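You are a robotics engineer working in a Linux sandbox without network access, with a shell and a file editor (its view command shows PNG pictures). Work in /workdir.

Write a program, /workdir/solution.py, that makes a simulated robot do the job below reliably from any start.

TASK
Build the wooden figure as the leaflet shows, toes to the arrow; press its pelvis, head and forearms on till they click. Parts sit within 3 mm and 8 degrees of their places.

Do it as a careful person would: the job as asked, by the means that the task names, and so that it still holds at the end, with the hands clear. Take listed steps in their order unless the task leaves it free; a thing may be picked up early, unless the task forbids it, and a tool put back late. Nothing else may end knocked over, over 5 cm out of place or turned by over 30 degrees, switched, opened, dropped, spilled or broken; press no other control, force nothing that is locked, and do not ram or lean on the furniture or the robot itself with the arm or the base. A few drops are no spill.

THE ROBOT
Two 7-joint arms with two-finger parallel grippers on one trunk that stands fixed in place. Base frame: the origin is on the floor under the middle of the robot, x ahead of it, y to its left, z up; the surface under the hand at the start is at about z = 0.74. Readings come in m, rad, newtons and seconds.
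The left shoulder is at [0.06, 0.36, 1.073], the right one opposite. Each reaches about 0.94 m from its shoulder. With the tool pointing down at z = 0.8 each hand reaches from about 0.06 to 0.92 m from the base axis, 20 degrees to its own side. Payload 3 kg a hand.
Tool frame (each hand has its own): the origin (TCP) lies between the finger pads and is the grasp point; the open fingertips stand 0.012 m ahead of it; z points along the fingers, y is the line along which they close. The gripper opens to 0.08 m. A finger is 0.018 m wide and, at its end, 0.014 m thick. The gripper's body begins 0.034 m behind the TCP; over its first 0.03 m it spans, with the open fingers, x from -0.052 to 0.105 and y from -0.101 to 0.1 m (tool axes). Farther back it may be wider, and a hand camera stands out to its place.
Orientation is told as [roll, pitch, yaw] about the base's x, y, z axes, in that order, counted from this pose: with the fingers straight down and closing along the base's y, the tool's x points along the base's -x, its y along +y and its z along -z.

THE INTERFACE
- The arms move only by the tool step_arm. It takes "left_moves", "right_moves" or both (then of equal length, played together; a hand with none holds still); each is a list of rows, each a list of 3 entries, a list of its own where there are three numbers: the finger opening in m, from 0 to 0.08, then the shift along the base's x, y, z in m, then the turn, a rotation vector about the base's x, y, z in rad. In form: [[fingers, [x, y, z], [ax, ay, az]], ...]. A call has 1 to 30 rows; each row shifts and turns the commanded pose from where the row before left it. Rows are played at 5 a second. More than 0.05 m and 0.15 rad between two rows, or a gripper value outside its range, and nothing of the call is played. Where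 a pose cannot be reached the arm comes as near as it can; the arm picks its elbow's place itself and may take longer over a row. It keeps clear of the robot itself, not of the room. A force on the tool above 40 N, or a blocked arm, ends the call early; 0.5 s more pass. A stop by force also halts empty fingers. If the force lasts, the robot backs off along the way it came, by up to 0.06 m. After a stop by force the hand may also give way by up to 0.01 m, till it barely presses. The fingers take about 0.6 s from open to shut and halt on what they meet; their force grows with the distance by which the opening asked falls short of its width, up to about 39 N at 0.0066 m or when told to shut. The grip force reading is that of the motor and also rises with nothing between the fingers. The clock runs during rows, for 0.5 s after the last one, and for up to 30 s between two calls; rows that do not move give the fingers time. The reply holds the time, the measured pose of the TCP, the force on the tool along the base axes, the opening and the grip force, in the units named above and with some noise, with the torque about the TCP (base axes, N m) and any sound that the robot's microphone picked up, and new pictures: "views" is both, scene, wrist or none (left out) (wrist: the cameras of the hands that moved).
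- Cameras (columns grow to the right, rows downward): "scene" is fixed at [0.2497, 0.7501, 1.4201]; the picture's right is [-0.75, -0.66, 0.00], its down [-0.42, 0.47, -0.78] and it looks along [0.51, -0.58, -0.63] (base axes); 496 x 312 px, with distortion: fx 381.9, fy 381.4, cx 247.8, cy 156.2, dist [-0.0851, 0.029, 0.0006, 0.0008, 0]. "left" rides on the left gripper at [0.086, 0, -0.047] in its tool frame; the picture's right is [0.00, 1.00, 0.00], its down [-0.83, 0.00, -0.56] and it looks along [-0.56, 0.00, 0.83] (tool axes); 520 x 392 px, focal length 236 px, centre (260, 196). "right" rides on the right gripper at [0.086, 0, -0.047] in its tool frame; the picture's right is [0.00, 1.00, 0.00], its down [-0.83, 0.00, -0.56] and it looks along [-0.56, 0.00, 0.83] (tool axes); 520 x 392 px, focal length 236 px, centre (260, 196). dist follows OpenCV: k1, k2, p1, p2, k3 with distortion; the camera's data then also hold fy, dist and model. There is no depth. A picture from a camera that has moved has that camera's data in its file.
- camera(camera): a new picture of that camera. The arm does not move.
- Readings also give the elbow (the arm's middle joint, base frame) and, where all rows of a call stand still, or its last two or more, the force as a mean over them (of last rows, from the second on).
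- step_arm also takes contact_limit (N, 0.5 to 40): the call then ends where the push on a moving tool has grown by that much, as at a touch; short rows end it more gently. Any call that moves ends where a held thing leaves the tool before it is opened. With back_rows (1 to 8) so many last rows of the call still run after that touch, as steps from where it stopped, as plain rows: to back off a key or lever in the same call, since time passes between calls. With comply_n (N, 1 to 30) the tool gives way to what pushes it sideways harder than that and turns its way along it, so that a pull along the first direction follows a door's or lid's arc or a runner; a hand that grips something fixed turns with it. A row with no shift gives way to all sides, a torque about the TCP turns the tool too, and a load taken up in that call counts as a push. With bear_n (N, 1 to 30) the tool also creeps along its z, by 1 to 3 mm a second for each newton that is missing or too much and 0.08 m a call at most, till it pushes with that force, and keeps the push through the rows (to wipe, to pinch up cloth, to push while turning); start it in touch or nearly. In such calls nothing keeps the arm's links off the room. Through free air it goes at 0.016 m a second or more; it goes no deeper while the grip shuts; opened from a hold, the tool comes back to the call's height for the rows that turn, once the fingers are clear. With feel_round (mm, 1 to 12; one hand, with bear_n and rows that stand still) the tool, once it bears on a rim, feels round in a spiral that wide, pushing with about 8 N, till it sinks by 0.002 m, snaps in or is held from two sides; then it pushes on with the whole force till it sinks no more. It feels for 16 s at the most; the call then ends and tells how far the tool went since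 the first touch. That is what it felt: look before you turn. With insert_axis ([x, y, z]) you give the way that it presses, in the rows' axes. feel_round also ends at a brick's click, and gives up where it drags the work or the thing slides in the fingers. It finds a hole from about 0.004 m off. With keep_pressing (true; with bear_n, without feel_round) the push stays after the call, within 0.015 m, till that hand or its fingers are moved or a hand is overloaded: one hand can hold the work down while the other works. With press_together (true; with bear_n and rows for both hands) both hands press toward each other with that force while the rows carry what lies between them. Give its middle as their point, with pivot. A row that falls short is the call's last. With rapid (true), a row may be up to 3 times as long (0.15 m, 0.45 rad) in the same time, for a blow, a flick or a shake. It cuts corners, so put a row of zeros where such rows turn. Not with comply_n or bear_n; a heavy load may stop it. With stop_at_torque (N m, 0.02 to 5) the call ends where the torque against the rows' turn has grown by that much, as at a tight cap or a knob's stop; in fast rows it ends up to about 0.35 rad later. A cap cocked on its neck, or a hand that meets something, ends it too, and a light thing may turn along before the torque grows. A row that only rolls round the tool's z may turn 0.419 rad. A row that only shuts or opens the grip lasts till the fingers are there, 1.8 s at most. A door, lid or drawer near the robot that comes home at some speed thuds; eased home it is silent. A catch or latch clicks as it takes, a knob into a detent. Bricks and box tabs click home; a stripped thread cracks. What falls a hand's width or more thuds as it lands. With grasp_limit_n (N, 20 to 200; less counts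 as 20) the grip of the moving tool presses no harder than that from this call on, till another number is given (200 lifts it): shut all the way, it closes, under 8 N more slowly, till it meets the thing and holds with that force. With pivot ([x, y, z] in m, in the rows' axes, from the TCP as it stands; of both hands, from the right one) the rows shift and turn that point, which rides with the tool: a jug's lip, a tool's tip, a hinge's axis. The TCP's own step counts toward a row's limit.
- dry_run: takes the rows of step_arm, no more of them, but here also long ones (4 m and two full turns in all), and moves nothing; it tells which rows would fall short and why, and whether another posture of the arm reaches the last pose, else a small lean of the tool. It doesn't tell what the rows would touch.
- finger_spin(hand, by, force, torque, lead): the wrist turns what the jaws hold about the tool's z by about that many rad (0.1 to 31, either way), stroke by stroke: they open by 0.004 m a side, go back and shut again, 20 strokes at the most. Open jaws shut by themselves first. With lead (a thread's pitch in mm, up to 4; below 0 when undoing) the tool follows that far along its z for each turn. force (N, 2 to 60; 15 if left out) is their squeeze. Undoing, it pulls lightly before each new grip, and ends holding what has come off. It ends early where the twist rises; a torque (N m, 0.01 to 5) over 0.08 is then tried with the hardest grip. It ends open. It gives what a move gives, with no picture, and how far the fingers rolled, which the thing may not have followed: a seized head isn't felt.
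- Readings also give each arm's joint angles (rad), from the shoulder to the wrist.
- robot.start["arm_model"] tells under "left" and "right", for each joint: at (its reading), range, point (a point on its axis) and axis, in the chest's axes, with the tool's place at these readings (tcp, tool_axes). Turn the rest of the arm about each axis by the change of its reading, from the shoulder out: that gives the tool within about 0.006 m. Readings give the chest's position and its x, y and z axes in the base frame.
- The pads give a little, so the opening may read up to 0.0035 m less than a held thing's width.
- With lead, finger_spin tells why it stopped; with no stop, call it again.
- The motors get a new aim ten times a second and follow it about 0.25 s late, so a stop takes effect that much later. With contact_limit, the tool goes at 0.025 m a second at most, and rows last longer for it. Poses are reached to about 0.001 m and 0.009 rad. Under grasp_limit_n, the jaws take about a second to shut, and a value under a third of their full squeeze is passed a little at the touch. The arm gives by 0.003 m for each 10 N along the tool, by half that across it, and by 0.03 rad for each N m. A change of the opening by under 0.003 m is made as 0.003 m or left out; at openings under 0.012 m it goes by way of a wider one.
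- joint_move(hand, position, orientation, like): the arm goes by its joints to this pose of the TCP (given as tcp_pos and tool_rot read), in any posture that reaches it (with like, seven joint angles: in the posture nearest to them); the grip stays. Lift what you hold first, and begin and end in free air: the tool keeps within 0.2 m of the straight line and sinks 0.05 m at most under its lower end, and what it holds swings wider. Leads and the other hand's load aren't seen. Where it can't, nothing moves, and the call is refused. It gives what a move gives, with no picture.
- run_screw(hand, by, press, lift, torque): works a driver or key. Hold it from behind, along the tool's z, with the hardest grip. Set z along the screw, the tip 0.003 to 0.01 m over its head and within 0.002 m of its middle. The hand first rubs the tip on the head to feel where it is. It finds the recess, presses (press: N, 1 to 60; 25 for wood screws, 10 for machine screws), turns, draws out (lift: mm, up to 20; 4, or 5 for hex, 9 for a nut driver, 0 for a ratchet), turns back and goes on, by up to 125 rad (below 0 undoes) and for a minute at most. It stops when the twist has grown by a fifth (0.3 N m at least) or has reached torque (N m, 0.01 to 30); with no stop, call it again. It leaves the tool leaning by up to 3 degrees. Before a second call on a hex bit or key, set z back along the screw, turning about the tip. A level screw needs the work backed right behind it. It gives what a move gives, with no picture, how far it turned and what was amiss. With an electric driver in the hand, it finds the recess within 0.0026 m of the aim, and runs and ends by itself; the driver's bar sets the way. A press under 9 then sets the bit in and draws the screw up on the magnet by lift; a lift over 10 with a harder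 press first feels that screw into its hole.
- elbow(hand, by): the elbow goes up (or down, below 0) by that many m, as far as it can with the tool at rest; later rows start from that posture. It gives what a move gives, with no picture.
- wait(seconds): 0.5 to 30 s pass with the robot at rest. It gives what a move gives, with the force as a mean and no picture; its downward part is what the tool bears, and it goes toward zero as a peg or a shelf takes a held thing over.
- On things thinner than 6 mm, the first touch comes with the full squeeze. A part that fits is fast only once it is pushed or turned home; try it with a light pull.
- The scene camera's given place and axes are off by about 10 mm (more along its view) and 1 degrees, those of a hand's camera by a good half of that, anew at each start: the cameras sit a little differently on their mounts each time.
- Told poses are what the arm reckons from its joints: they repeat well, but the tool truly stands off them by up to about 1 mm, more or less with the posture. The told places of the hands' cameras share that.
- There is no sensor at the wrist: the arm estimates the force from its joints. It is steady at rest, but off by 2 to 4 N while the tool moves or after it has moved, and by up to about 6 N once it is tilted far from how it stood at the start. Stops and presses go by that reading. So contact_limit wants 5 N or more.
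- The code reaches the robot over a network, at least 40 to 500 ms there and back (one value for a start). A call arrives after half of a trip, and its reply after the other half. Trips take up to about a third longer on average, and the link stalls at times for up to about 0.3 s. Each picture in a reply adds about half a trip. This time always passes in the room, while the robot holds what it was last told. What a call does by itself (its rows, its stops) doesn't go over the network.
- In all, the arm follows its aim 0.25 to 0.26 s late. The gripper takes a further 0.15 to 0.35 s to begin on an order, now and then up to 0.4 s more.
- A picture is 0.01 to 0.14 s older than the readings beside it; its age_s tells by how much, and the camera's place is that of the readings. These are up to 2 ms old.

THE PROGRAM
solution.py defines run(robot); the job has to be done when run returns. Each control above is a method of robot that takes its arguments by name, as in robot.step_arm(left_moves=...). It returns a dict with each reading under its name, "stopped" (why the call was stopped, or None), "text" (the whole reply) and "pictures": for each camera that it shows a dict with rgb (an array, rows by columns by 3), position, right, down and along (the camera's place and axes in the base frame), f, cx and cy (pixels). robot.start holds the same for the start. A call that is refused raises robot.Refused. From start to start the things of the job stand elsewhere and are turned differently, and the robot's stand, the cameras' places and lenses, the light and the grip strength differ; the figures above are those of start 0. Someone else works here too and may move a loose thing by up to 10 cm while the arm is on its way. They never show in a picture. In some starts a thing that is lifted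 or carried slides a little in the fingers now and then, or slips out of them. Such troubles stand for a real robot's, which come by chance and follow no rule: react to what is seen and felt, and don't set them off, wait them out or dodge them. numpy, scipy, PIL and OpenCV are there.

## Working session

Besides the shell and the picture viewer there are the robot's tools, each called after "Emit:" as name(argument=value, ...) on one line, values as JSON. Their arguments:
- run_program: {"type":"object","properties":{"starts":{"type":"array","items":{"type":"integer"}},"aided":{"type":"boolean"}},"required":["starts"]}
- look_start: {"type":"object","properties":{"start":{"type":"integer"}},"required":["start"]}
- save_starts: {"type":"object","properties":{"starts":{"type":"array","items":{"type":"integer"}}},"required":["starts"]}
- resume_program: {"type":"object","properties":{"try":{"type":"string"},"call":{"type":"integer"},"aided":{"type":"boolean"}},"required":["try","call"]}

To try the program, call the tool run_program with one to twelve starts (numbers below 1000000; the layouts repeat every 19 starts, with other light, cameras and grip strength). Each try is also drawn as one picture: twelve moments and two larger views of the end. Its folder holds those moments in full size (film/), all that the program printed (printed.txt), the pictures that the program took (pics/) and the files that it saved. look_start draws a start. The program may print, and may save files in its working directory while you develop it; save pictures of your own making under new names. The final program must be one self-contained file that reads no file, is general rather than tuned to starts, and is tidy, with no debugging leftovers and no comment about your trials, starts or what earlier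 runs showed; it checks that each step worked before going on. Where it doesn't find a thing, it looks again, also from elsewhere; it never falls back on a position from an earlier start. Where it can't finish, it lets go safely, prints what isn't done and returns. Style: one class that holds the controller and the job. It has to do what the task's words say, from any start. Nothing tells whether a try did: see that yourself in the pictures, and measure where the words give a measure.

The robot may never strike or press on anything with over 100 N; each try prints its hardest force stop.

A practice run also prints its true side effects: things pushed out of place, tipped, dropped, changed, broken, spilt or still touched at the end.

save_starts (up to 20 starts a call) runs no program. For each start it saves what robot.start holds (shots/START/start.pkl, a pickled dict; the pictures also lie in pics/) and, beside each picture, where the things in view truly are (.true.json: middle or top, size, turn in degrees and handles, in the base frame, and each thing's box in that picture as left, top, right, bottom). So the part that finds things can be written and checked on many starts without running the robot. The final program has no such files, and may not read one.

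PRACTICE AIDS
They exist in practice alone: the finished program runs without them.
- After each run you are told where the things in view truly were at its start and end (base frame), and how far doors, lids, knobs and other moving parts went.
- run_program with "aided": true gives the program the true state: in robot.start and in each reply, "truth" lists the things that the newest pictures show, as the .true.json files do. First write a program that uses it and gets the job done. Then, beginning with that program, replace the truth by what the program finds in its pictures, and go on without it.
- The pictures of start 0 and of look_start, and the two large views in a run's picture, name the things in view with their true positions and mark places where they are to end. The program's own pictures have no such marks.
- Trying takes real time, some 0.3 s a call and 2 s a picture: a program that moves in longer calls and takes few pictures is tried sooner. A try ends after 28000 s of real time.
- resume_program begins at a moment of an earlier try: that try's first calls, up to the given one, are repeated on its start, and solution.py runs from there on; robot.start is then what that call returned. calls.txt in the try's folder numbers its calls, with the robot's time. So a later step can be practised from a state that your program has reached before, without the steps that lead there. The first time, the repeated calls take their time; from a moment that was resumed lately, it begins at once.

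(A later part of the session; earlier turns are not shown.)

```bash
cd /workdir/dev; sed -n 1,380p job.py
```

```text
from sight import *

HOVER = 0.025
LIFT = 0.045
ROUND = ("shin", "knee", "thigh", "waist", "neck", "head", "upper arm")
CLICKING = ("pelvis", "head", "forearm")
# Where each part is gripped: the point and the width in mm, the line of closing (None: any across the part), a cost.
GRIPS = {
    "base": [((0, 0, 156), 32, X, 0), ((0, 0, 166), 32, X, 1), ((0, 0, 177), 32, X, 4),
             ((14, 0, 166), 4, Y, 3), ((-14, 0, 166), 4, Y, 3)],
    "foot": [((0, 0, 8), 18, X, 0), ((0, -12.5, 5), 45, Y, 2), ((0, 0, 7.5), 15, Z, 2)],
    "shin": [((0, 0, 43), 20, None, 0), ((0, 0, 30), 19, None, 1), ((0, 0, 29), 58, Z, 3), ((0, 0, 12), 16.5, None, 4)],
    "knee": [((0, 0, 7), 18, None, 0), ((0, 0, 7), 14, Z, 3)],
    "thigh": [((0, 0, 44), 24, None, 0), ((0, 0, 32), 23, None, 1), ((0, 0, 29), 58, Z, 3), ((0, 0, 12), 20, None, 4)],
    "pelvis": [((0, 0, 15), 52, X, 0), ((0, 0, 15), 29, Y, 1), ((10, 0, 16), 32, Z, 3), ((-10, 0, 16), 32, Z, 3),
               *[((0, 0, z), 6, line, 4) for z in (55, 112) for line in (X, Y)]],
    "waist": [((0, 0, 8.5), 26, None, 0), ((0, 0, 8.5), 17, Z, 3)],
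    "chest": [((0, 0, 41), 32, Y, 0), ((0, 0, 30), 32, Y, 1), ((0, 0, 16), 49, X, 1), ((0, 0, 25), 50, Z, 3),
              *[((side * x, 0, z), width, Y, 3) for side in (1, -1) for x, z, width in ((14, 44, 31), (31, 42, 19), (45, 54, 4.6))]],
    "neck": [((0, 0, 6), 17, None, 0), ((0, 0, 6), 12, Z, 3), ((0, 0, 3), 17, None, 4), ((0, 0, 9), 17, None, 4)],
    "head": [((0, 0, 22), 29, None, 0), ((0, 0, 20.5), 41, Z, 3)],
    "upper arm": [((0, 0, 31), 17, None, 0), ((0, 0, 20), 18, None, 0.2), ((0, 0, 30.5), 61, Z, 3),
                  ((0, 0, 8), 18, None, 4), ((0, 0, 45), 14.5, None, 4)],
    "forearm": [((0, 0, 55), 8.5, Y, 0), ((0, 0, 28), 12.5, None, 1.5), ((0, 0, 10), 15.5, None, 4), ((0, 0, 40), 11, None, 4),
                ((0, 0, 55), 17, X, 4), ((0, 0, 35), 70.5, Z, 6)],
}
# Grasps for want of better ones: by how much the closing fingers turn the part, and how far off its middle they take it.
MAKESHIFTS = [(0, 0.005), (0, -0.005), (0.35, 0), (-0.35, 0), (0.7, 0), (-0.7, 0)]
# The ways of their own that may point up when parts are put down, with costs; the others stand or lie on any side.
RESTS = {"pelvis": [((0, 1, -0.11), 0), ((0, -1, -0.11), 0)],
         "foot": [(Z, 0), *[((side * x, 0, z), cost) for x, z, cost in ((0.47, 0.88, 1), (1, 0, 4), (0.85, -0.53, 7)) for side in (1, -1)]]}


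def figure_seats():
    """The parts' places in the leaflet's order: each on a pin of its carrier, with its pose there and the pin's length."""
    seats = {"base": SimpleNamespace(name="base", kind="base", on_base=np.eye(4), part=None)}

    def add(kind, hand, carrier, at, pin):
        name, side = f"{hand} {kind}".strip(), -HANDS.get(hand, 0)
        spins = np.radians(np.arange(0, 360, 30) if kind in ROUND else side * np.array([35, 50, 65]) if kind == "foot" else [0, 180])
        at, carrier = pose(at[:3, 3] / 1000, at[:3, :3]), seats[carrier]
        seats[name] = SimpleNamespace(name=name, kind=kind, side=side, carrier=carrier, at=at, on_base=carrier.on_base @ at,
                                      pin=pin / 1000, spins=spins, spin=0.0, part=None, threaded=False)

    for (kind, z), hand in itertools.product((("foot", 22), ("shin", 37), ("knee", 95), ("thigh", 109)), HANDS):
        add(kind, hand, "base", pose([-14 * HANDS[hand], 0, z]), 184 - z)
    add("pelvis", "", "base", pose([0, 0, 168]), 16)
    for kind, z in (("waist", 32), ("chest", 48.8), ("neck", 100), ("head", 112.5)):
        add(kind, "", "pelvis", pose([0, 0, z]), 127 - z)
    for hand in HANDS:
        add("upper arm", hand, "chest", shoulder(-HANDS[hand]) @ pose([0, 0, 9]), 18.5)
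    for hand in HANDS:
        add("forearm", hand, hand + " upper arm", pose([0, 0, 50.8]), 10.2)
    return seats


def home_of(seat):
    return seat.carrier.part.T @ seat.at


def goals_of(seat):
    """The poses in which a part may end on a seat, each with the heights over it at which it may be let go."""
    depths = [seat.pin] if seat.kind in CLICKING else [seat.pin - 0.001, seat.pin - 0.004, 0.07, 0.055, 0.04, 0.03, 0.02]
    heights = [seat.pin - depth for depth in depths if depth <= min(seat.pin, 0.08)]
    return [SimpleNamespace(T=home_of(seat) @ turn(Z, spin), axis=home_of(seat)[:3, 2], spin=spin, hover=seat.pin + HOVER,
                            heights=heights, cost=0.0, tip=apply(home_of(seat), seat.pin * Z)) for spin in seat.spins]


def facing(place):
    """The base's pose at a place, with its arrow toward the robot."""
    return pose(place) @ turn(Z, -np.pi / 2)


def behind(places, site, spread):
    """Whether places lie behind a site, as the robot sees it, and no farther than spread to its side."""
    return (places[..., 0] > site[0] - 0.05) & (abs(places[..., 1] - site[1]) < spread)


def table_goal(T, cost, fall=0.0):
    """A pose on the table in which a part may end; it may be let go up to fall above it."""
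    return SimpleNamespace(T=T, axis=Z, hover=0.035, heights=list(np.arange(0, fall + 0.001, 0.003)), cost=cost, tip=None)


def stands(hover, tip, kind, grip):
    """Tool poses behind which the camera can watch a pin's tip, with the poses halfway there and their costs.

    Where the fingers or their load would hide the tip, the tool is tipped and drawn back till the camera looks over them.
    """
    def droop(points):
        return np.arctan2(MOUNT[0, 3] - points[..., 0], points[..., 2] - MOUNT[2, 3])

    skyline = min(droop(apply(grip, SHAPES[kind].pieces[0].corners)).min(), droop(np.array([0.01, 0, 0.013])))
    for pitch, back in ((0, 0), (0, 0.03), (0.3, 0.03), (0.6, 0.04), (0.9, 0.05)):
        stand = backed(hover @ turn(Y, -pitch), back)
        if droop(apply(inv(backed(stand, 0.06)), tip)) < skyline - 0.1:
            break
    return [(stand, backed(hover @ turn(Y, -pitch / 2), back / 2), pitch)] + [(hover, hover, 2.5)] * bool(back)


class Job(Sight):
    def __init__(self, robot):
        super().__init__(robot)
        self.seats = figure_seats()
        self.seats["base"].part = self.base
        self.site = self.base_home = None
        self.in_doubt, self.searches = False, 0

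    # ---- planning ----

    def viewpoints(self, hand, T, opening, points, load=None):
        """Two tool poses behind T, some way apart, from which to look at what lies before it; or None."""
        poses = np.array([T @ pose([0, aside, -0.06]) for aside in (0, 0.04, -0.04, 0.06, -0.06)])
        free = self.gripper_room(poses, opening, points) > 0.005
        if load:
            tree, skin = load
            free &= [tree.query(apply(T, skin), distance_upper_bound=0.02)[0].min() > 0.008 for T in poses]
        stretch = np.linalg.norm(poses[:, :3, 3] - 0.21 * T[:3, 2] - self.arms[hand]["points"][1], axis=1)
        pairs = [[a, b] for a, b in ((1, 2), (3, 0), (4, 0)) if free[[0, a, b]].all()]
        return list(poses[min(pairs, key=lambda pair: max(*stretch[pair], 0.73))]) if pairs else None

    def grasps(self, part, points, skew=0.0, aside=0.0):
        """The ways in which the gripper fits round a part where it stands; far ones may be taken with the very fingertips."""
        points, grasps = np.vstack([points, apply(part.T, SHAPES[part.kind].skin)]), []
        outward = min((middle_of(part) - arm["points"][1] for arm in self.arms.values()), key=np.linalg.norm)
        for point, width, line, cost in GRIPS[part.kind]:
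            point, width = apply(part.T, np.array(point) / 1000), width / 1000
            gripped = pose(point) @ turn(Z, skew) @ pose(-point) @ part.T
            if line is not None:
                lines = [gripped[:3, :3] @ line * side for side in (1, -1)]
            elif abs(gripped[2, 2]) > 0.95:
                lines = [unit(np.cross(gripped[:3, 2], apply(turn(Z, k * np.pi / 6 + skew), outward * [1, 1, 0]))) for k in range(12)]
            else:
                lines = [unit(np.cross(gripped[:3, 2], Z)) * side for side in (1, -1)]
            lines = [unit(line * [1, 1, 0.3]) if abs(line[2]) < 0.15 and not part.mounted else line for line in lines if abs(line[2]) < 0.45]
            tilts = [15, 27, 38, 49, 62] + [75, 90] * (part.mounted and part is not self.base)
            for line, tilt in itertools.product(lines, np.radians([0] + tilts + [-tilt for tilt in tilts])):
                T = frame(point, line[2] * line - Z, np.cross(Z, line)) @ turn(Y, tilt)
                for shy in (0, 0.008):
                    grasp = self.fitted(T @ pose([aside, 0, -shy]), point, width, points, 0.035 * abs(skew))
                    if grasp:
                        lean = np.arccos(np.clip(-T[:3, 2] @ part.T[:3, 2], -1, 1)) if part.mounted else abs(tilt)
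                        grasp.grip, grasp.cost = inv(grasp.tool) @ gripped, grasp.cost + cost + lean + 50 * shy
                        grasps.append(grasp)
                        if np.linalg.norm(outward) < 0.89 or T[:3, 2] @ unit(outward) < 0.5:
                            break
        return grasps

    def fitted(self, T, point, width, points, wider):
        """A grasp at tool pose T, raised till the fingertips are off the table, if the pads still meet the point and there is room."""
        for spare in (0.016, 0.008):
            opening = min(width + spare + wider, OPEN)
            tips = apply(T, np.vstack([block(*box.T) for box in gripper_boxes(opening)[:4]]))
            tool = shifted(T, max((self.level(tips) + 0.0012 - tips[:, 2]).max(), 0) * Z)
            x = apply(inv(tool), point)[0]
            if abs(x) > 0.0065:
                tool = shifted(tool, (x - np.sign(x) * 0.0065) * tool[:3, 0] * [1, 1, 0] / (1.001 - tool[2, 0] ** 2))
            x, _, z = apply(inv(tool), point)
            if z < 0.0102:
                room = self.gripper_room([backed(tool, by) for by in (0, 0.02, 0.045)], opening, points).min()
                if room > 0.002:
                    return SimpleNamespace(tool=tool, width=width, opening=opening,
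                                           cost=30 * np.hypot(x, z) + 60 * (0.016 - spare) + 100 * max(0.006 - room, 0))
        return None

    def placing(self, hand, kind, grip, width, goals, points, tree):
        """The best way for a hand with this grip on a part to bring it to one of the goals, or None."""
        ways, chains, load = [], [], (tree, apply(grip, SHAPES[kind].skin[::5]))
        for goal in goals:
            final = goal.T @ inv(grip)
            hover = shifted(final, goal.hover * goal.axis)
            if final[2, 2] > 0.45 or self.gripper_room([hover], width + 0.008, points)[0] < 0.006:
                continue
            for height in goal.heights:
                end = shifted(final, height * goal.axis)
                room = self.gripper_room([end, shifted(end, 0.012 * goal.axis), backed(end, 0.03), backed(end, 0.06)], width + 0.008, points).min()
                if room > 0.002:
                    break
            else:
                continue
            for stand, halfway, cost in [(hover, hover, 0.0)] if goal.tip is None else stands(hover, goal.tip, kind, grip):
                viewpoints = [hover] if goal.tip is None else self.viewpoints(hand, stand, width, points, load)
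                if viewpoints:
                    cost += goal.cost + 0.3 * goal.heights.index(height) + 100 * max(0.007 - room, 0)
                    ways.append(SimpleNamespace(goal=goal, height=height, hover=hover, viewpoints=viewpoints, cost=cost))
                    chains.append(viewpoints + [halfway, hover, end, backed(end, 0.06)])
        if ways:
            for way, posture, cost in zip(ways, *self.reach(hand, chains, tree)):
                way.posture, way.cost = posture, way.cost + cost
        return min((way for way in ways if np.isfinite(way.cost)), key=lambda way: way.cost, default=None)

    def reachable(self, hand, grasps, points, tree):
        """Those grasps that a hand can look at, take and go on with, the best first, with viewpoints and posture."""
        shoulder = self.arms[hand]["points"][1]
        ways = [SimpleNamespace(grasp=grasp, hand=hand, viewpoints=self.viewpoints(hand, grasp.tool, OPEN, points))
                for grasp in grasps if np.linalg.norm(backed(grasp.tool, 0.21)[:3, 3] - shoulder) < 0.81]
        ways = [way for way in ways if way.viewpoints]
        if ways:
            for way, posture, cost in zip(ways, *self.reach(hand, [w.viewpoints + [w.grasp.tool, w.grasp.after] for w in ways], tree)):
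                way.posture, way.cost = posture, cost + way.grasp.cost - HANDS[hand] * way.grasp.tool[1, 3]
        return sorted((way for way in ways if np.isfinite(way.cost)), key=lambda way: way.cost)

    def plan(self, part, goals, ignored=(), makeshift=(0, 0)):
        """The best hand and grasp to bring a part to one of the goals (with none: to press it where it is), or None."""
        points, around = self.obstacles(part, *ignored), self.obstacles(*ignored)
        tree, best, grasps = cKDTree(points), None, self.grasps(part, points, *makeshift)
        for grasp in grasps:
            grasp.after = shifted(grasp.tool, -0.008 * part.T[:3, 2] if goals is None else LIFT * Z)
        grasps = [grasp for grasp in grasps if self.gripper_room([grasp.after], grasp.width, points)[0] > 0.001]
        onward = {}
        for way in sorted((way for hand in HANDS for way in self.reachable(hand, grasps, around, tree)), key=lambda way: way.cost):
            if best and way.cost + 0.2 >= best.cost:
                break
            key = (way.hand, *np.round(way.grasp.grip[:3, 2 * (part.kind in ROUND):] * 300).ravel())
            if key not in onward:
                onward[key] = SimpleNamespace(cost=0.0) if goals is None else self.placing(
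                    way.hand, part.kind, way.grasp.grip, way.grasp.width, goals, points, tree)
            if onward[key] and (not best or way.cost + onward[key].cost < best.cost):
                best, way.part, way.makeshift, way.cost = way, part, makeshift, way.cost + onward[key].cost
        return best

    def lies_free(self, kind, T, tree):
        """Whether a part at this pose would rest on one level, well on the table and clear of everything."""
        skin = apply(T, SHAPES[kind].skin[::3])
        return tree.query(skin)[0].min() > 0.008 and np.ptp(self.level(skin)) == 0 and skin[:, 0].min() > self.front + 0.015

    def base_places(self, width, room=0.0):
        """Places for the base beside the boards, up to width from the middle line, with so much room round their middle."""
        places = block(np.arange(self.front + 0.08, 0.76, 0.01), np.arange(-width, width, 0.01), [TABLE])
        free = cKDTree(self.obstacles(*self.figure())[:, :2]).query(places[:, :2])[0] >= room
        return places[free & (board_distance(self.boards, places) > 0.073)]

    def base_spots(self):
        """Goals for standing the base where nothing lies: where it stood, or as near to that as may be."""
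        T, places = self.base.T, self.base_places(0.5, 0.078)
        distance = np.linalg.norm(places - T[:3, 3], axis=1) + (0 if upright(T) else 9 * (np.linalg.norm(places - T[:3, 3], axis=1) < 0.14))
        goals = [table_goal(frame(places[k], Z, T[:3, 0]) @ turn(Z, yaw), 1 + 10 * distance[k] + abs(yaw))
                 for k in distance.argsort()[:150:10] for yaw in (0, 0.8, -0.8)]
        return goals + [table_goal(T, 0.0)] * int(upright(T) and not len(self.unseen))

    def free_spots(self, part, *shunned):
        """Goals for putting a part down, as it is held if need be, where there is room and away from the shunned places."""
        if part is self.base:
            return self.base_spots()
        places = block(np.arange(max(self.front + 0.04, 0.4), 0.8, 0.015), np.arange(-0.48, 0.48, 0.015), [TABLE])
        places[:, 2], points = self.level(places), self.obstacles(part)
        size = np.linalg.norm(SHAPES[part.kind].skin - SHAPES[part.kind].middle, axis=1).max() if part.kind in ("pelvis", "chest") else 0.02
        low = np.minimum(cKDTree(points[:, :2]).query(places[:, :2])[0], abs(board_distance(self.boards, places)))
        room = cKDTree(points[points[:, 2] > BOARD + 0.0085][:, :2]).query(places[:, :2])[0]
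        cost = abs(places[:, 1]) + 0.7 * abs(places[:, 0] - 0.55) + 4 * np.maximum(0.115 - room, 0) + 5 * np.maximum(size + 0.01 - low, 0)
        taken = cKDTree([self.site, *shunned]).query(places)[0] < 0.16
        cost[(low < 0.02) | (room < 0.04) | taken | behind(places, self.site, 0.17)] = np.inf
        rests = [(np.array(upward, float), extra) for upward, extra in RESTS.get(part.kind, [(Z, 0), (Y, 2), (-Y, 2)])]
        if all(upward @ part.T[2, :3] < 0.99 for upward, _ in rests):
            rests.append((part.T[2, :3], 9))
        rests = [(upward, extra and extra + 3 * (upward @ part.T[2, :3] > 0.99)) for upward, extra in rests]
        goals, tree = [], cKDTree(points)
        for hand in [hand for hand in HANDS if self.held[hand] is part] or HANDS:
            prices, enough = np.where(HANDS[hand] * places[:, 1] > -0.1, 5 * cost, np.inf), len(goals) + 48
            while np.isfinite(prices.min()) and len(goals) < enough:
                place = places[prices.argmin()]
                poses = [(resting(part.kind, upward, k * np.pi / 4, place), extra) for upward, extra in rests for k in range(8)]
                if self.held[hand] is part:
                    depth = max(apply(part.grip, SHAPES[part.kind].skin)[:, 2].max(), 0.014)
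                    poses += [(frame(place + depth * Z, -Z, turn(Z, k * np.pi / 2)[:3, 0]) @ part.grip, 14) for k in range(4)]
                goals += [table_goal(T, prices.min() + extra, 0.012 if part.kind == "foot" else 0.006 * (abs(T[2, 2]) < 0.9))
                          for T, extra in poses if self.lies_free(part.kind, T, tree)]
                prices[np.linalg.norm(places - place, axis=1) < 0.07] = np.inf
        return goals + [table_goal(part.T, 20, 0.006)] * (part in self.held.values())

    # ---- handling ----

    def views_from(self, hand, way):
        """Two pictures, from the viewpoints of a grasp or a placing."""
        self.travel(hand, way.viewpoints[0], way.posture)
        return [self.look(hand), self.look(hand, way.viewpoints[1])]

    def grip(self, plan):
        """Look at the part closely and grip it as planned."""
        hand, part, grasp = plan.hand, plan.part, plan.grasp
        self.opening[hand] = OPEN
        views = self.views_from(hand, plan)
        if part.mounted:
            self.measure_mounted(part, views)
        else:
            self.recognise(part, views)
        near = [g for g in self.grasps(part, self.obstacles(part), *plan.makeshift)
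                if g.width == grasp.width and close(g.tool, grasp.tool, 0.025, 0.25)]
        near = [g for g in near if settle(self.arms[hand], g.tool[None], self.joints(hand)[None], 12, margin=0.08, pull=0.0)[1][0]]
        if not near:
            raise Stuck(f"the {part.kind} lies otherwise than it seemed")
        grasp = min(near, key=lambda g: np.linalg.norm(g.grip[:3, 3] - grasp.grip[:3, 3]))
        self.opening[hand], self.way_out[hand] = grasp.opening, backed(grasp.tool, 0.06)
        self.slide(hand, backed(grasp.tool, 0.06), backed(grasp.tool, 0.04))
        if self.slide(hand, grasp.tool, step=0.005, contact_limit=10)["stopped"]:
            raise Stuck(f"the fingers met something on their way to the {part.kind}")
        self.fingers(hand, 0.0, 1)
        if not -0.005 < self.width(hand) - grasp.width < 0.003 + 0.03 * abs(plan.makeshift[0]):
            self.fingers(hand, grasp.opening)
            raise Stuck(f"the fingers didn't close on the {part.kind}")
        part.grip = shifted(grasp.grip, (inv(self.tool(hand)) @ grasp.tool)[:3, 3] * [1, 0, 1])
        part.width, part.taken, part.doubts, self.held[hand] = grasp.width, part.grip, 0, part

    def pick(self, plan):
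        """Grip a part, lift it off and see how it sits in the fingers."""
        hand = plan.hand
        self.grip(plan)
        self.way_out[hand] = shifted(self.tool(hand), LIFT * Z)
        self.look(hand, self.way_out[hand], step=0.008, settling=True)
        if plan.part.doubts:
            self.look(hand, shifted(self.tool(hand), 0.02 * Z), settling=True)
        self.way_out[hand] = None
        self.check_grip(hand)

    def way_to(self, hand, goals):
        part, points = self.held[hand], self.obstacles()
        way = self.placing(hand, part.kind, part.grip, part.width, goals, points, cKDTree(points))
        if way is None:
            raise Stuck(f"the {part.kind} can't be brought to its place in this grip")
        return way

    def let_go(self, hand):
        """Open the fingers and draw back; gives a picture from there."""
        part, self.held[hand] = self.held[hand], None
        self.way_out[hand] = backed(self.tool(hand), 0.06)
        self.fingers(hand, part.width + 0.008, 4)
        view = self.look(hand, self.way_out[hand], step=0.01)
        self.way_out[hand] = None
        return view

    def put_down(self, hand, goals):
        """Lower the held part on one of the goals; one whose hold is unclear is left where it first touches."""
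        part, way = self.held[hand], self.way_to(hand, goals)
        self.travel(hand, way.hover, way.posture)
        self.look(hand)
        rest = shifted(way.goal.T @ inv(part.grip), way.height * Z)
        self.way_out[hand] = shifted(rest, way.goal.hover * Z)
        if not self.slide(hand, self.way_out[hand], shifted(rest, 0.005 * Z), step=0.005, contact_limit=8)["stopped"]:
            self.slide(hand, shifted(rest, -0.0005 * Z), step=0.0012, contact_limit=6)
        elif not part.doubts:
            self.suspect(part.kind, way.goal.T)
            raise Stuck(f"something is in the way under the {part.kind}")
        self.look(hand)
        self.carry(part, way.goal.T)
        view = self.let_go(hand)
        T, share, _ = fit(part.kind, part.T, [view], self.bodies(part), *leeway(part.T))
        self.carry(part, T)
        if share < 0.5:
            self.lose(part, "didn't stay where it was put")

    def set_aside(self, part, *shunned, limit=np.inf, makeshift=(0, 0)):
        """Move a part to a free spot, if a hand can do so with a grasp that costs less than the limit."""
        plan = self.plan(part, self.free_spots(part, *shunned), makeshift=makeshift)
        if not plan or plan.grasp.cost > limit:
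            return False
        self.pick(plan)
        self.put_down(plan.hand, self.free_spots(part, *shunned))
        return True

    def clear_round(self, part, works):
        """Move away those loose parts near this one without which something works; tells whether any was moved."""
        place = middle_of(part)
        blockers = sorted(self.loose(part), key=lambda p: np.linalg.norm(middle_of(p) - place))[:6]
        if not works(blockers):
            return False
        if any(works([blocker]) and self.set_aside(blocker, place) for blocker in blockers):
            return True
        for spared in blockers[::-1]:
            fewer = [blocker for blocker in blockers if blocker is not spared]
            blockers = fewer if works(fewer) else blockers
        return any([self.set_aside(blocker, place) for blocker in blockers])

    def uncover(self, part, goals):
        return self.clear_round(part, lambda blockers: self.plan(part, goals, blockers))

    def remove(self, part):
        """Set a part aside, if need be after what keeps the gripper from it, or with a makeshift; tells whether that was possible."""
        return (self.set_aside(part) or self.uncover(part, self.free_spots(part)) and self.set_aside(part)
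                or any(self.set_aside(part, makeshift=makeshift) for makeshift in MAKESHIFTS))

    def ease(self, part):
```

```bash
cd /workdir/dev; sed -n 380,730p job.py
```

```text
    def ease(self, part):
        """Make a part easier to take: move it, its neighbours or, as long as that can be lifted, the base."""
        if self.set_aside(part) or self.uncover(part, self.free_spots(part)):
            return True
        if not self.seats["pelvis"].part:
            self.make_way(part)
        return self.remove(part)

    def fetch(self, seat):
        """Take a part into a hand in such a way that it can go on the seat; gives the hand."""
        for _ in range(4):
            if not self.seats["pelvis"].part and not close(self.base.T, self.base_home, 0.02, 0.3):
                self.set_base()
            parts = [part for part in self.loose() if part.kind == seat.kind]
            plans = [plan for plan in (self.plan(part, goals_of(seat)) for part in parts) if plan]
            if plans:
                plan = min(plans, key=lambda plan: plan.cost)
                self.pick(plan)
                return plan.hand
            if not any(self.ease(part) for part in parts):
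                break
        self.suspect(seat.kind, home_of(seat))
        raise Stuck(f"no {seat.kind} can be taken")

    def empty_hands(self):
        """Draw the hands out of tight places and put down what they hold."""
        for hand, part in self.held.items():
            if part:
                self.fingers(hand, 0.0, 1)
                gone = not self.holds(hand)
                if gone or part.mounted and part is not self.base:
                    self.held[hand] = None
                    self.fingers(hand, part.width + 0.008, 4)
                if gone:
                    part.T, self.in_doubt = part.T if part.mounted else None, True
            if self.way_out[hand] is not None:
                self.slide(hand, self.way_out[hand], step=0.005, contact_limit=20)
                self.way_out[hand] = None
        for hand, part in self.held.items():
            if part:
                self.put_down(hand, self.free_spots(part))

    def lower(self, hand):
        """Get rid of a part that can't be brought anywhere: straight down till it touches, open, and up again."""
        high = self.tool(hand)
        self.slide(hand, shifted(high, (TABLE + 0.012 - high[2, 3]) * Z), contact_limit=8)
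        self.fingers(hand, self.held[hand].width + 0.012, 4)
        self.held[hand] = None
        self.slide(hand, high, contact_limit=15)

    def persist(self, step, *arguments, tries=8):
        """Do a step; after a mishap empty the hands, find what is astray and try another way. Gives what is amiss, if anything."""
        self.shunned = []
        for _ in range(tries):
            try:
                self.empty_hands()
                if self.in_doubt:
                    self.search()
                return step(*arguments)
            except (Stuck, self.robot.Refused, ValueError, cv2.error) as mishap:
                amiss = str(mishap)
                print(f"Mishap: {amiss}.")
                self.shunned += [self.last_goal] if self.last_goal else []
        return amiss

    # ---- the figure ----

    def crowds(self, part, sites, room=None):
        """Whether a loose part would be under the base at each site, or too near the figure to be gripped."""
        if room is None:
            room = 0.018 if part.kind in ROUND and abs(part.T[2, 2]) > 0.95 else 0.03
        return cKDTree(apply(part.T, SHAPES[part.kind].skin)[:, :2]).query(sites[..., :2])[0] < 0.068 + room

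    def shut_off(self, part):
        """Whether the figure, once it has grown as far as this part, would keep both arms from it."""
        seats = list(self.seats.values())
        seats = [seat for seat in seats[:max(k for k, seat in enumerate(seats) if seat.kind == part.kind)] if seat.kind != part.kind]
        points = np.vstack([self.fixtures] + [apply(facing(self.site) @ seat.on_base, SHAPES[seat.kind].skin) for seat in seats])
        grasps = self.grasps(part, points)
        for grasp in grasps:
            grasp.after = shifted(grasp.tool, LIFT * Z)
        return not any(len(self.reachable(hand, grasps, points, cKDTree(points))) > 1 for hand in HANDS)

    def move_base(self, place):
        """Stand the base at a place with its arrow toward the robot, in two goes if need be; tells whether it stands so."""
        goals = [table_goal(facing(place) @ turn(Z, yaw), 4 * abs(yaw) + 2 * bool(yaw)) for yaw in np.radians(np.arange(-180, 180, 30))]
        for _ in range(4):
            if close(self.base.T, facing(place), 0.012, 0.12):
                return True
            plan = self.plan(self.base, goals) or self.uncover(self.base, goals) and self.plan(self.base, goals)
            if not plan:
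                break
            self.pick(plan)
            self.put_down(plan.hand, goals)
        return False

    def make_way(self, part):
        """Move the base aside if it keeps the arms from a good grip on a part."""
        def cost(base_pose):
            stood = self.base.T
            self.carry(self.base, base_pose)
            plan = self.plan(part, self.free_spots(part))
            self.carry(self.base, stood)
            return plan.grasp.cost if plan else 100

        places, enough = self.base_places(0.5, 0.078), cost(pose(-Z)) + 1.5
        while len(places) and cost(self.base.T) > enough:
            place = places[np.linalg.norm(places - self.site, axis=1).argmin()]
            if cost(facing(place)) < enough:
                self.move_base(place)
            places = places[np.linalg.norm(places - place, axis=1) > 0.035]

    def set_base(self):
        """Clear a site where both hands can work, fetch forward what the figure would shut off, and stand the base there."""
        if self.base.T is None:
            self.lose(self.base, "can't be found")
        if not upright(self.base.T):
            self.remove(self.base)
            self.lose(self.base, "had fallen over")
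        places = self.base_places(0.15)
        cost = 2 * abs(places[:, 0] - 0.6) + 3 * abs(places[:, 1]) + 0.08 * sum(self.crowds(part, places) for part in self.loose())
        while np.isfinite(cost.min(initial=np.inf)):
            self.site = places[cost.argmin()]
            awkward = [part for part in sorted(self.loose(), key=lambda part: part.T[0, 3])
                       if self.crowds(part, self.site) or behind(middle_of(part), self.site, 0.4) and self.shut_off(part)]
            for part in [part for part in awkward if not self.set_aside(part, limit=3.0)]:
                self.make_way(part)
                self.remove(part)
            if not any(self.crowds(part, self.site, 0.008) for part in self.loose()) and self.move_base(self.site):
                break
            cost[np.linalg.norm(places - self.site, axis=1) < 0.025] = np.inf
        self.base_home, self.site = self.base.T, self.base.T[:3, 3]

    def tool_over(self, hand, seat, height, aside=(0, 0, 0)):
        """The tool pose that holds its part so high over the seat, shifted and turned aside if need be."""
        return home_of(seat) @ pose([*aside[:2], height]) @ turn(Z, seat.spin + aside[2]) @ inv(self.held[hand].grip)

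    def over_seat(self, hand, seat):
        """Where the held part's hole is, seen from its seat."""
        return (inv(home_of(seat)) @ self.tool(hand) @ self.held[hand].grip)[:3, 3]

    def sink(self, hand, seat, height, step):
        """Push the held part along its pin down to a height, giving way to the pin; tells whether it got there freely."""
        goal = shifted(self.tool(hand), (height - self.over_seat(hand, seat)[2]) * home_of(seat)[:3, 2])
        return not self.slide(hand, goal, step=step, contact_limit=9, comply_n=2)["stopped"]

    def wriggle(self, hand, seat):
        """Twist the held part to and fro about its seat's axis while bearing down on it."""
        home = home_of(seat)
        goals = [home @ pose(-depth * Z) @ turn(Z, angle) @ inv(home) @ self.tool(hand)
                 for depth, angle in ((0.003, 0.06), (0.007, -0.06), (0.01, 0))]
        self.slide(hand, *goals, step=0.0005, contact_limit=15, comply_n=2)

    def thread(self, hand, seat):
        """Slip the held part over the tip of its pin and on as far as the hand may go, feeling for the hole if need be."""
        way, carrier, tip = self.way_to(hand, goals_of(seat)), seat.carrier.part, apply(seat.at, seat.pin * Z)
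        part, seat.spin, views = self.held[hand], way.goal.spin, self.views_from(hand, way)
        deepest = max(way.height, 0.003) if seat.kind in CLICKING else way.height
        self.measure_mounted(carrier, views)
        turns = [(0, 0, 0.07), (0, 0, -0.07)] * (seat.kind in ("pelvis", "chest"))
        for aside in [(0, 0, 0), (0, 0, 0), *turns, *[apply(turn(Z, k * np.pi / 3), 0.002 * X) for k in (0, 3, 1, 4, 2, 5)]]:
            self.check_grip(hand)
            self.way_out[hand] = self.tool_over(hand, seat, way.goal.hover)
            self.measure_mounted(carrier, views + [self.look(hand, self.tool_over(hand, seat, seat.pin + 0.014))], tip)
            self.check_grip(hand)
            self.slide(hand, self.tool_over(hand, seat, seat.pin + 0.003, aside), step=0.005, contact_limit=9)
            free = self.sink(hand, seat, seat.pin - 0.007, 0.0008)
            if not free and seat.kind == "pelvis" and self.over_seat(hand, seat)[2] < seat.pin:
                self.wriggle(hand, seat)
            self.look(hand)
            *off, height = self.over_seat(hand, seat)
            if np.linalg.norm(np.subtract(off, aside[:2])) < 0.0035 and height < seat.pin - 0.005:
                if free and deepest < seat.pin - 0.008:
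                    self.sink(hand, seat, deepest, 0.003)
                return
            self.slide(hand, shifted(self.tool(hand), (seat.pin + 0.014 - height) * home_of(seat)[:3, 2]), step=0.005)
            views = [self.look(hand, T) for T in way.viewpoints]
        raise Stuck(f"the {seat.kind} doesn't go on its pin")

    def press(self, hand, seat, clicks):
        """Press the held part home, harder each time, till so many clicks have been heard in all."""
        axis = home_of(seat)[:3, 2]
        rows = {hand + "_moves": [[0.0, list(-0.0006 * axis), [0, 0, 0]]] * 14}
        if seat.kind != "forearm":
            self.call("step_arm", **rows, contact_limit=12, comply_n=2)
        for force in (21, 28, 34):
            self.call("step_arm", **rows, contact_limit=max(force - axis @ self.state[hand + "_contact_force"], 5))
            if self.clicks >= clicks:
                return

    def assume(self, seat, part):
        seat.part, part.T, part.height = part, home_of(seat) @ turn(Z, seat.spin), TABLE + seat.on_base[2, 3]
        part.mounted, part.carrier, part.sure = True, seat.carrier.part, False

    def confirm(self, seat, *views, least=0.55):
        """Whether a seat's part is seen on it, in these views or in new ones; if not, it counts as gone astray."""
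        part = seat.part
        part.sure = bool(views) and self.sits(part, views, least)
        if not part.sure:
            views = self.views_of(middle_of(part), 2, 0.5)
            self.measure_mounted(part.carrier, views)
            part.sure = self.sits(part, views, least)
        if not part.sure:
            seat.part, part.mounted, part.T = None, False, None
        return part.sure

    def mount(self, seat, *views):
        """Put a part on its seat and see that it sits there; one that is found nowhere else may be on it already."""
        if seat.kind == "forearm" and not (seat.carrier.part and seat.carrier.part.sure):
            self.mount(seat.carrier)
        astray = [part for part in self.parts if part.kind == seat.kind and part.T is None]
        if astray and not seat.part:
            self.assume(seat, astray[0])
            if self.confirm(seat, least=0.35 if seat.threaded else 0.55):
                return
        if not seat.part:
            hand = self.fetch(seat)
            part, clicks, seat.threaded = self.held[hand], self.clicks, False
            self.thread(hand, seat)
            self.assume(seat, part)
            seat.threaded = True
            if seat.kind in CLICKING:
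                self.press(hand, seat, clicks + 1)
            views = [self.let_go(hand)]
        if not self.confirm(seat, *views):
            self.suspect(seat.kind, home_of(seat))
            raise Stuck(f"the {seat.kind} doesn't sit on its pin")

    def fasten(self):
        """Press the clicking parts again, the last one first, till each of them has been heard to take."""
        seats = [seat for seat in self.seats.values() if seat.kind in CLICKING and seat.part]
        for seat in seats[::-1]:
            plan = self.clicks < len(seats) and self.plan(seat.part, None)
            if plan:
                self.grip(plan)
                self.press(plan.hand, seat, len(seats))
                self.let_go(plan.hand)
        if self.clicks < len(seats):
            raise Stuck("no click was heard")

    def swing_chest(self, angle):
        """Turn the chest on the spine by one of the forearms, and a little more for the play in the shoulder."""
        plans = [plan for plan in (self.plan(self.seats[hand + " forearm"].part, None) for hand in HANDS) if plan]
        if not plans:
            raise Stuck("no forearm can be gripped")
        plan, chest = min(plans, key=lambda plan: plan.cost), self.seats["chest"].part
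        self.grip(plan)
        swing = chest.T @ turn(Z, angle + 0.015 * np.sign(angle)) @ inv(chest.T)
        self.slide(plan.hand, swing @ self.tool(plan.hand), step=0.0015, contact_limit=7)
        self.carry(chest, swing @ chest.T)
        self.let_go(plan.hand)

    def inspect(self):
        """See that the head and the arms are still on and in line with the legs; put right what is not."""
        chest = self.seats["chest"].part
        for _ in range(4):
            views = self.views_of(middle_of(self.seats["neck"].part), 2, 0.5)
            self.measure_mounted(chest, views)
            for seat in self.seats.values():
                if seat.kind in ("head", "upper arm", "forearm"):
                    self.mount(seat, *views)
            self.fasten()
            along, across, _ = chest.T[:3, 0] @ self.base.T[:3, :3]
            angle = np.arctan(across / along)
            if abs(angle) < 0.025:
                return
            self.swing_chest(-angle)
        raise Stuck("the chest doesn't turn straight")

    def foot_angle(self, seat):
        """Look at a foot on its rod and tell by how much its toes are turned outward."""
        views = self.views_of(apply(home_of(seat), [0, -0.01, 0.008]), 2, 0.9)
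        self.measure_mounted(self.base, views)
        self.find_spin(seat.part, views)
        return (seat.side * gap(home_of(seat), seat.part.T)[1][2] + 1.2) % (2 * np.pi) - 1.2

    def stroke(self, seat, start, end, ignored=()):
        """The best way to turn a foot with a fingertip against its side or, where there is no room, on its instep; or None."""
        points, side, way = self.obstacles(seat.part, *ignored), seat.side, np.sign(start - end)
        tree, choices = cKDTree(points), []
        for on_top, opening, tilt, flip in itertools.product((False, True), (0.03, 0.06), (0.3, 0.5), (1, -1)):
            reach = opening / 2 + 0.007
            place = [side * reach, -0.022, 0.0101] if on_top else [side * way * (reach + 0.017), -0.028, 0.0025 + 0.009 * np.sin(tilt)]
            touch = backed(frame(place, [0, np.sin(tilt), -np.cos(tilt)], flip * Y), 0.012)
            angles = np.linspace(start, end - 0.35 * way, 4) if on_top else np.linspace(start + 0.2 * way, end, 4)
            arc = [home_of(seat) @ turn(Z, side * angle) @ touch for angle in angles]
            chain = [backed(arc[0], 0.05), *arc, backed(arc[-1], 0.05)]
            room = self.gripper_room(chain, opening, points).min()
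            for hand in HANDS if room > 0.002 else ():
                (posture,), (cost,) = self.reach(hand, [chain], tree)
                choices.append((cost + 9 * on_top + 0.5 * self.parked(hand) - 50 * room, hand, posture, chain, opening, on_top))
        return min((choice for choice in choices if np.isfinite(choice[0])), key=lambda choice: choice[0], default=None)

    def nudge(self, seat, start, end):
        """Turn a foot on its rod from one angle to another."""
        while not (stroke := self.stroke(seat, start, end)):
            if not self.clear_round(self.base, lambda blockers: self.stroke(seat, start, end, blockers)):
                raise Stuck(f"the {seat.name} can't be reached")
        (_, hand, posture, chain, opening, on_top), side, way = stroke, seat.side, np.sign(start - end)
        self.travel(hand, chain[0], posture)
        self.fingers(hand, opening, 1)
        self.way_out[hand] = chain[0]
        if self.slide(hand, backed(chain[1], 0.004 * on_top), step=0.005, contact_limit=9)["stopped"]:
            raise Stuck(f"a finger met something on its way to the {seat.name}")
        self.way_out[hand] = chain[-1]
        self.slide(hand, *[backed(T, -0.0012 * on_top) for T in chain[1:-1]], step=0.004)
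        self.slide(hand, shifted(chain[-2], 0.002 * side * way * home_of(seat)[:3, 0] * (not on_top)), chain[-1], step=0.008)
        self.way_out[hand], seat.part.T = None, home_of(seat) @ turn(Z, side * end)

    def square(self, seat):
        """Turn a foot till its toes point the arrow's way."""
        aim, angle = 0.02, self.foot_angle(seat)
        for _ in range(6):
            if abs(angle) < 0.06:
                return
            end = max(aim, angle - 1.2) if angle > 0 else 0.0
            self.nudge(seat, angle, end)
            before, angle = angle, self.foot_angle(seat)
            if end == aim and before > 0 and abs(angle) < 0.2:
                aim += 0.01 - angle
        raise Stuck(f"the {seat.name} doesn't turn to the arrow")

    def steps(self):
        """What is to be done, in order: the words for it, the method and its seats, and whether all later steps need it."""
        squaring = [(f"turn the {hand} foot to the arrow", self.square, [self.seats[hand + " foot"]], False) for hand in HANDS]
        steps = [("find the parts", self.explore, [], True), ("stand the base in reach", self.set_base, [], True)]
        for seat in list(self.seats.values())[1:]:
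            steps += squaring * (seat.kind == "pelvis") + [(f"put the {seat.name} on", self.mount, [seat], True)]
            steps += [step for step in squaring if step[2][0] is seat]
            steps += [("press the clicking parts home", self.fasten, [], False)] * (seat.kind in CLICKING)
        return steps + squaring + [("see that the figure stands whole", self.inspect, [], False)]

    def build(self):
        steps, undone = self.steps(), {}
        for k, (words, method, seats, needed) in enumerate(steps):
            undone[words] = self.persist(method, *seats, tries=8 if needed else 3)
            if undone[words] and needed:
                undone.update({later[0]: "not begun" for later in steps[k + 1:]})
                break
        for hand in HANDS:
            self.in_doubt = False
            undone[f"take the {hand} hand away"] = self.persist(self.park, hand, tries=3)
        for hand in HANDS:
            if self.held[hand]:
                self.lower(hand)
        print("\n".join(f"Not done: {words} ({amiss})." for words, amiss in undone.items() if amiss) or "The figure is built.")
```

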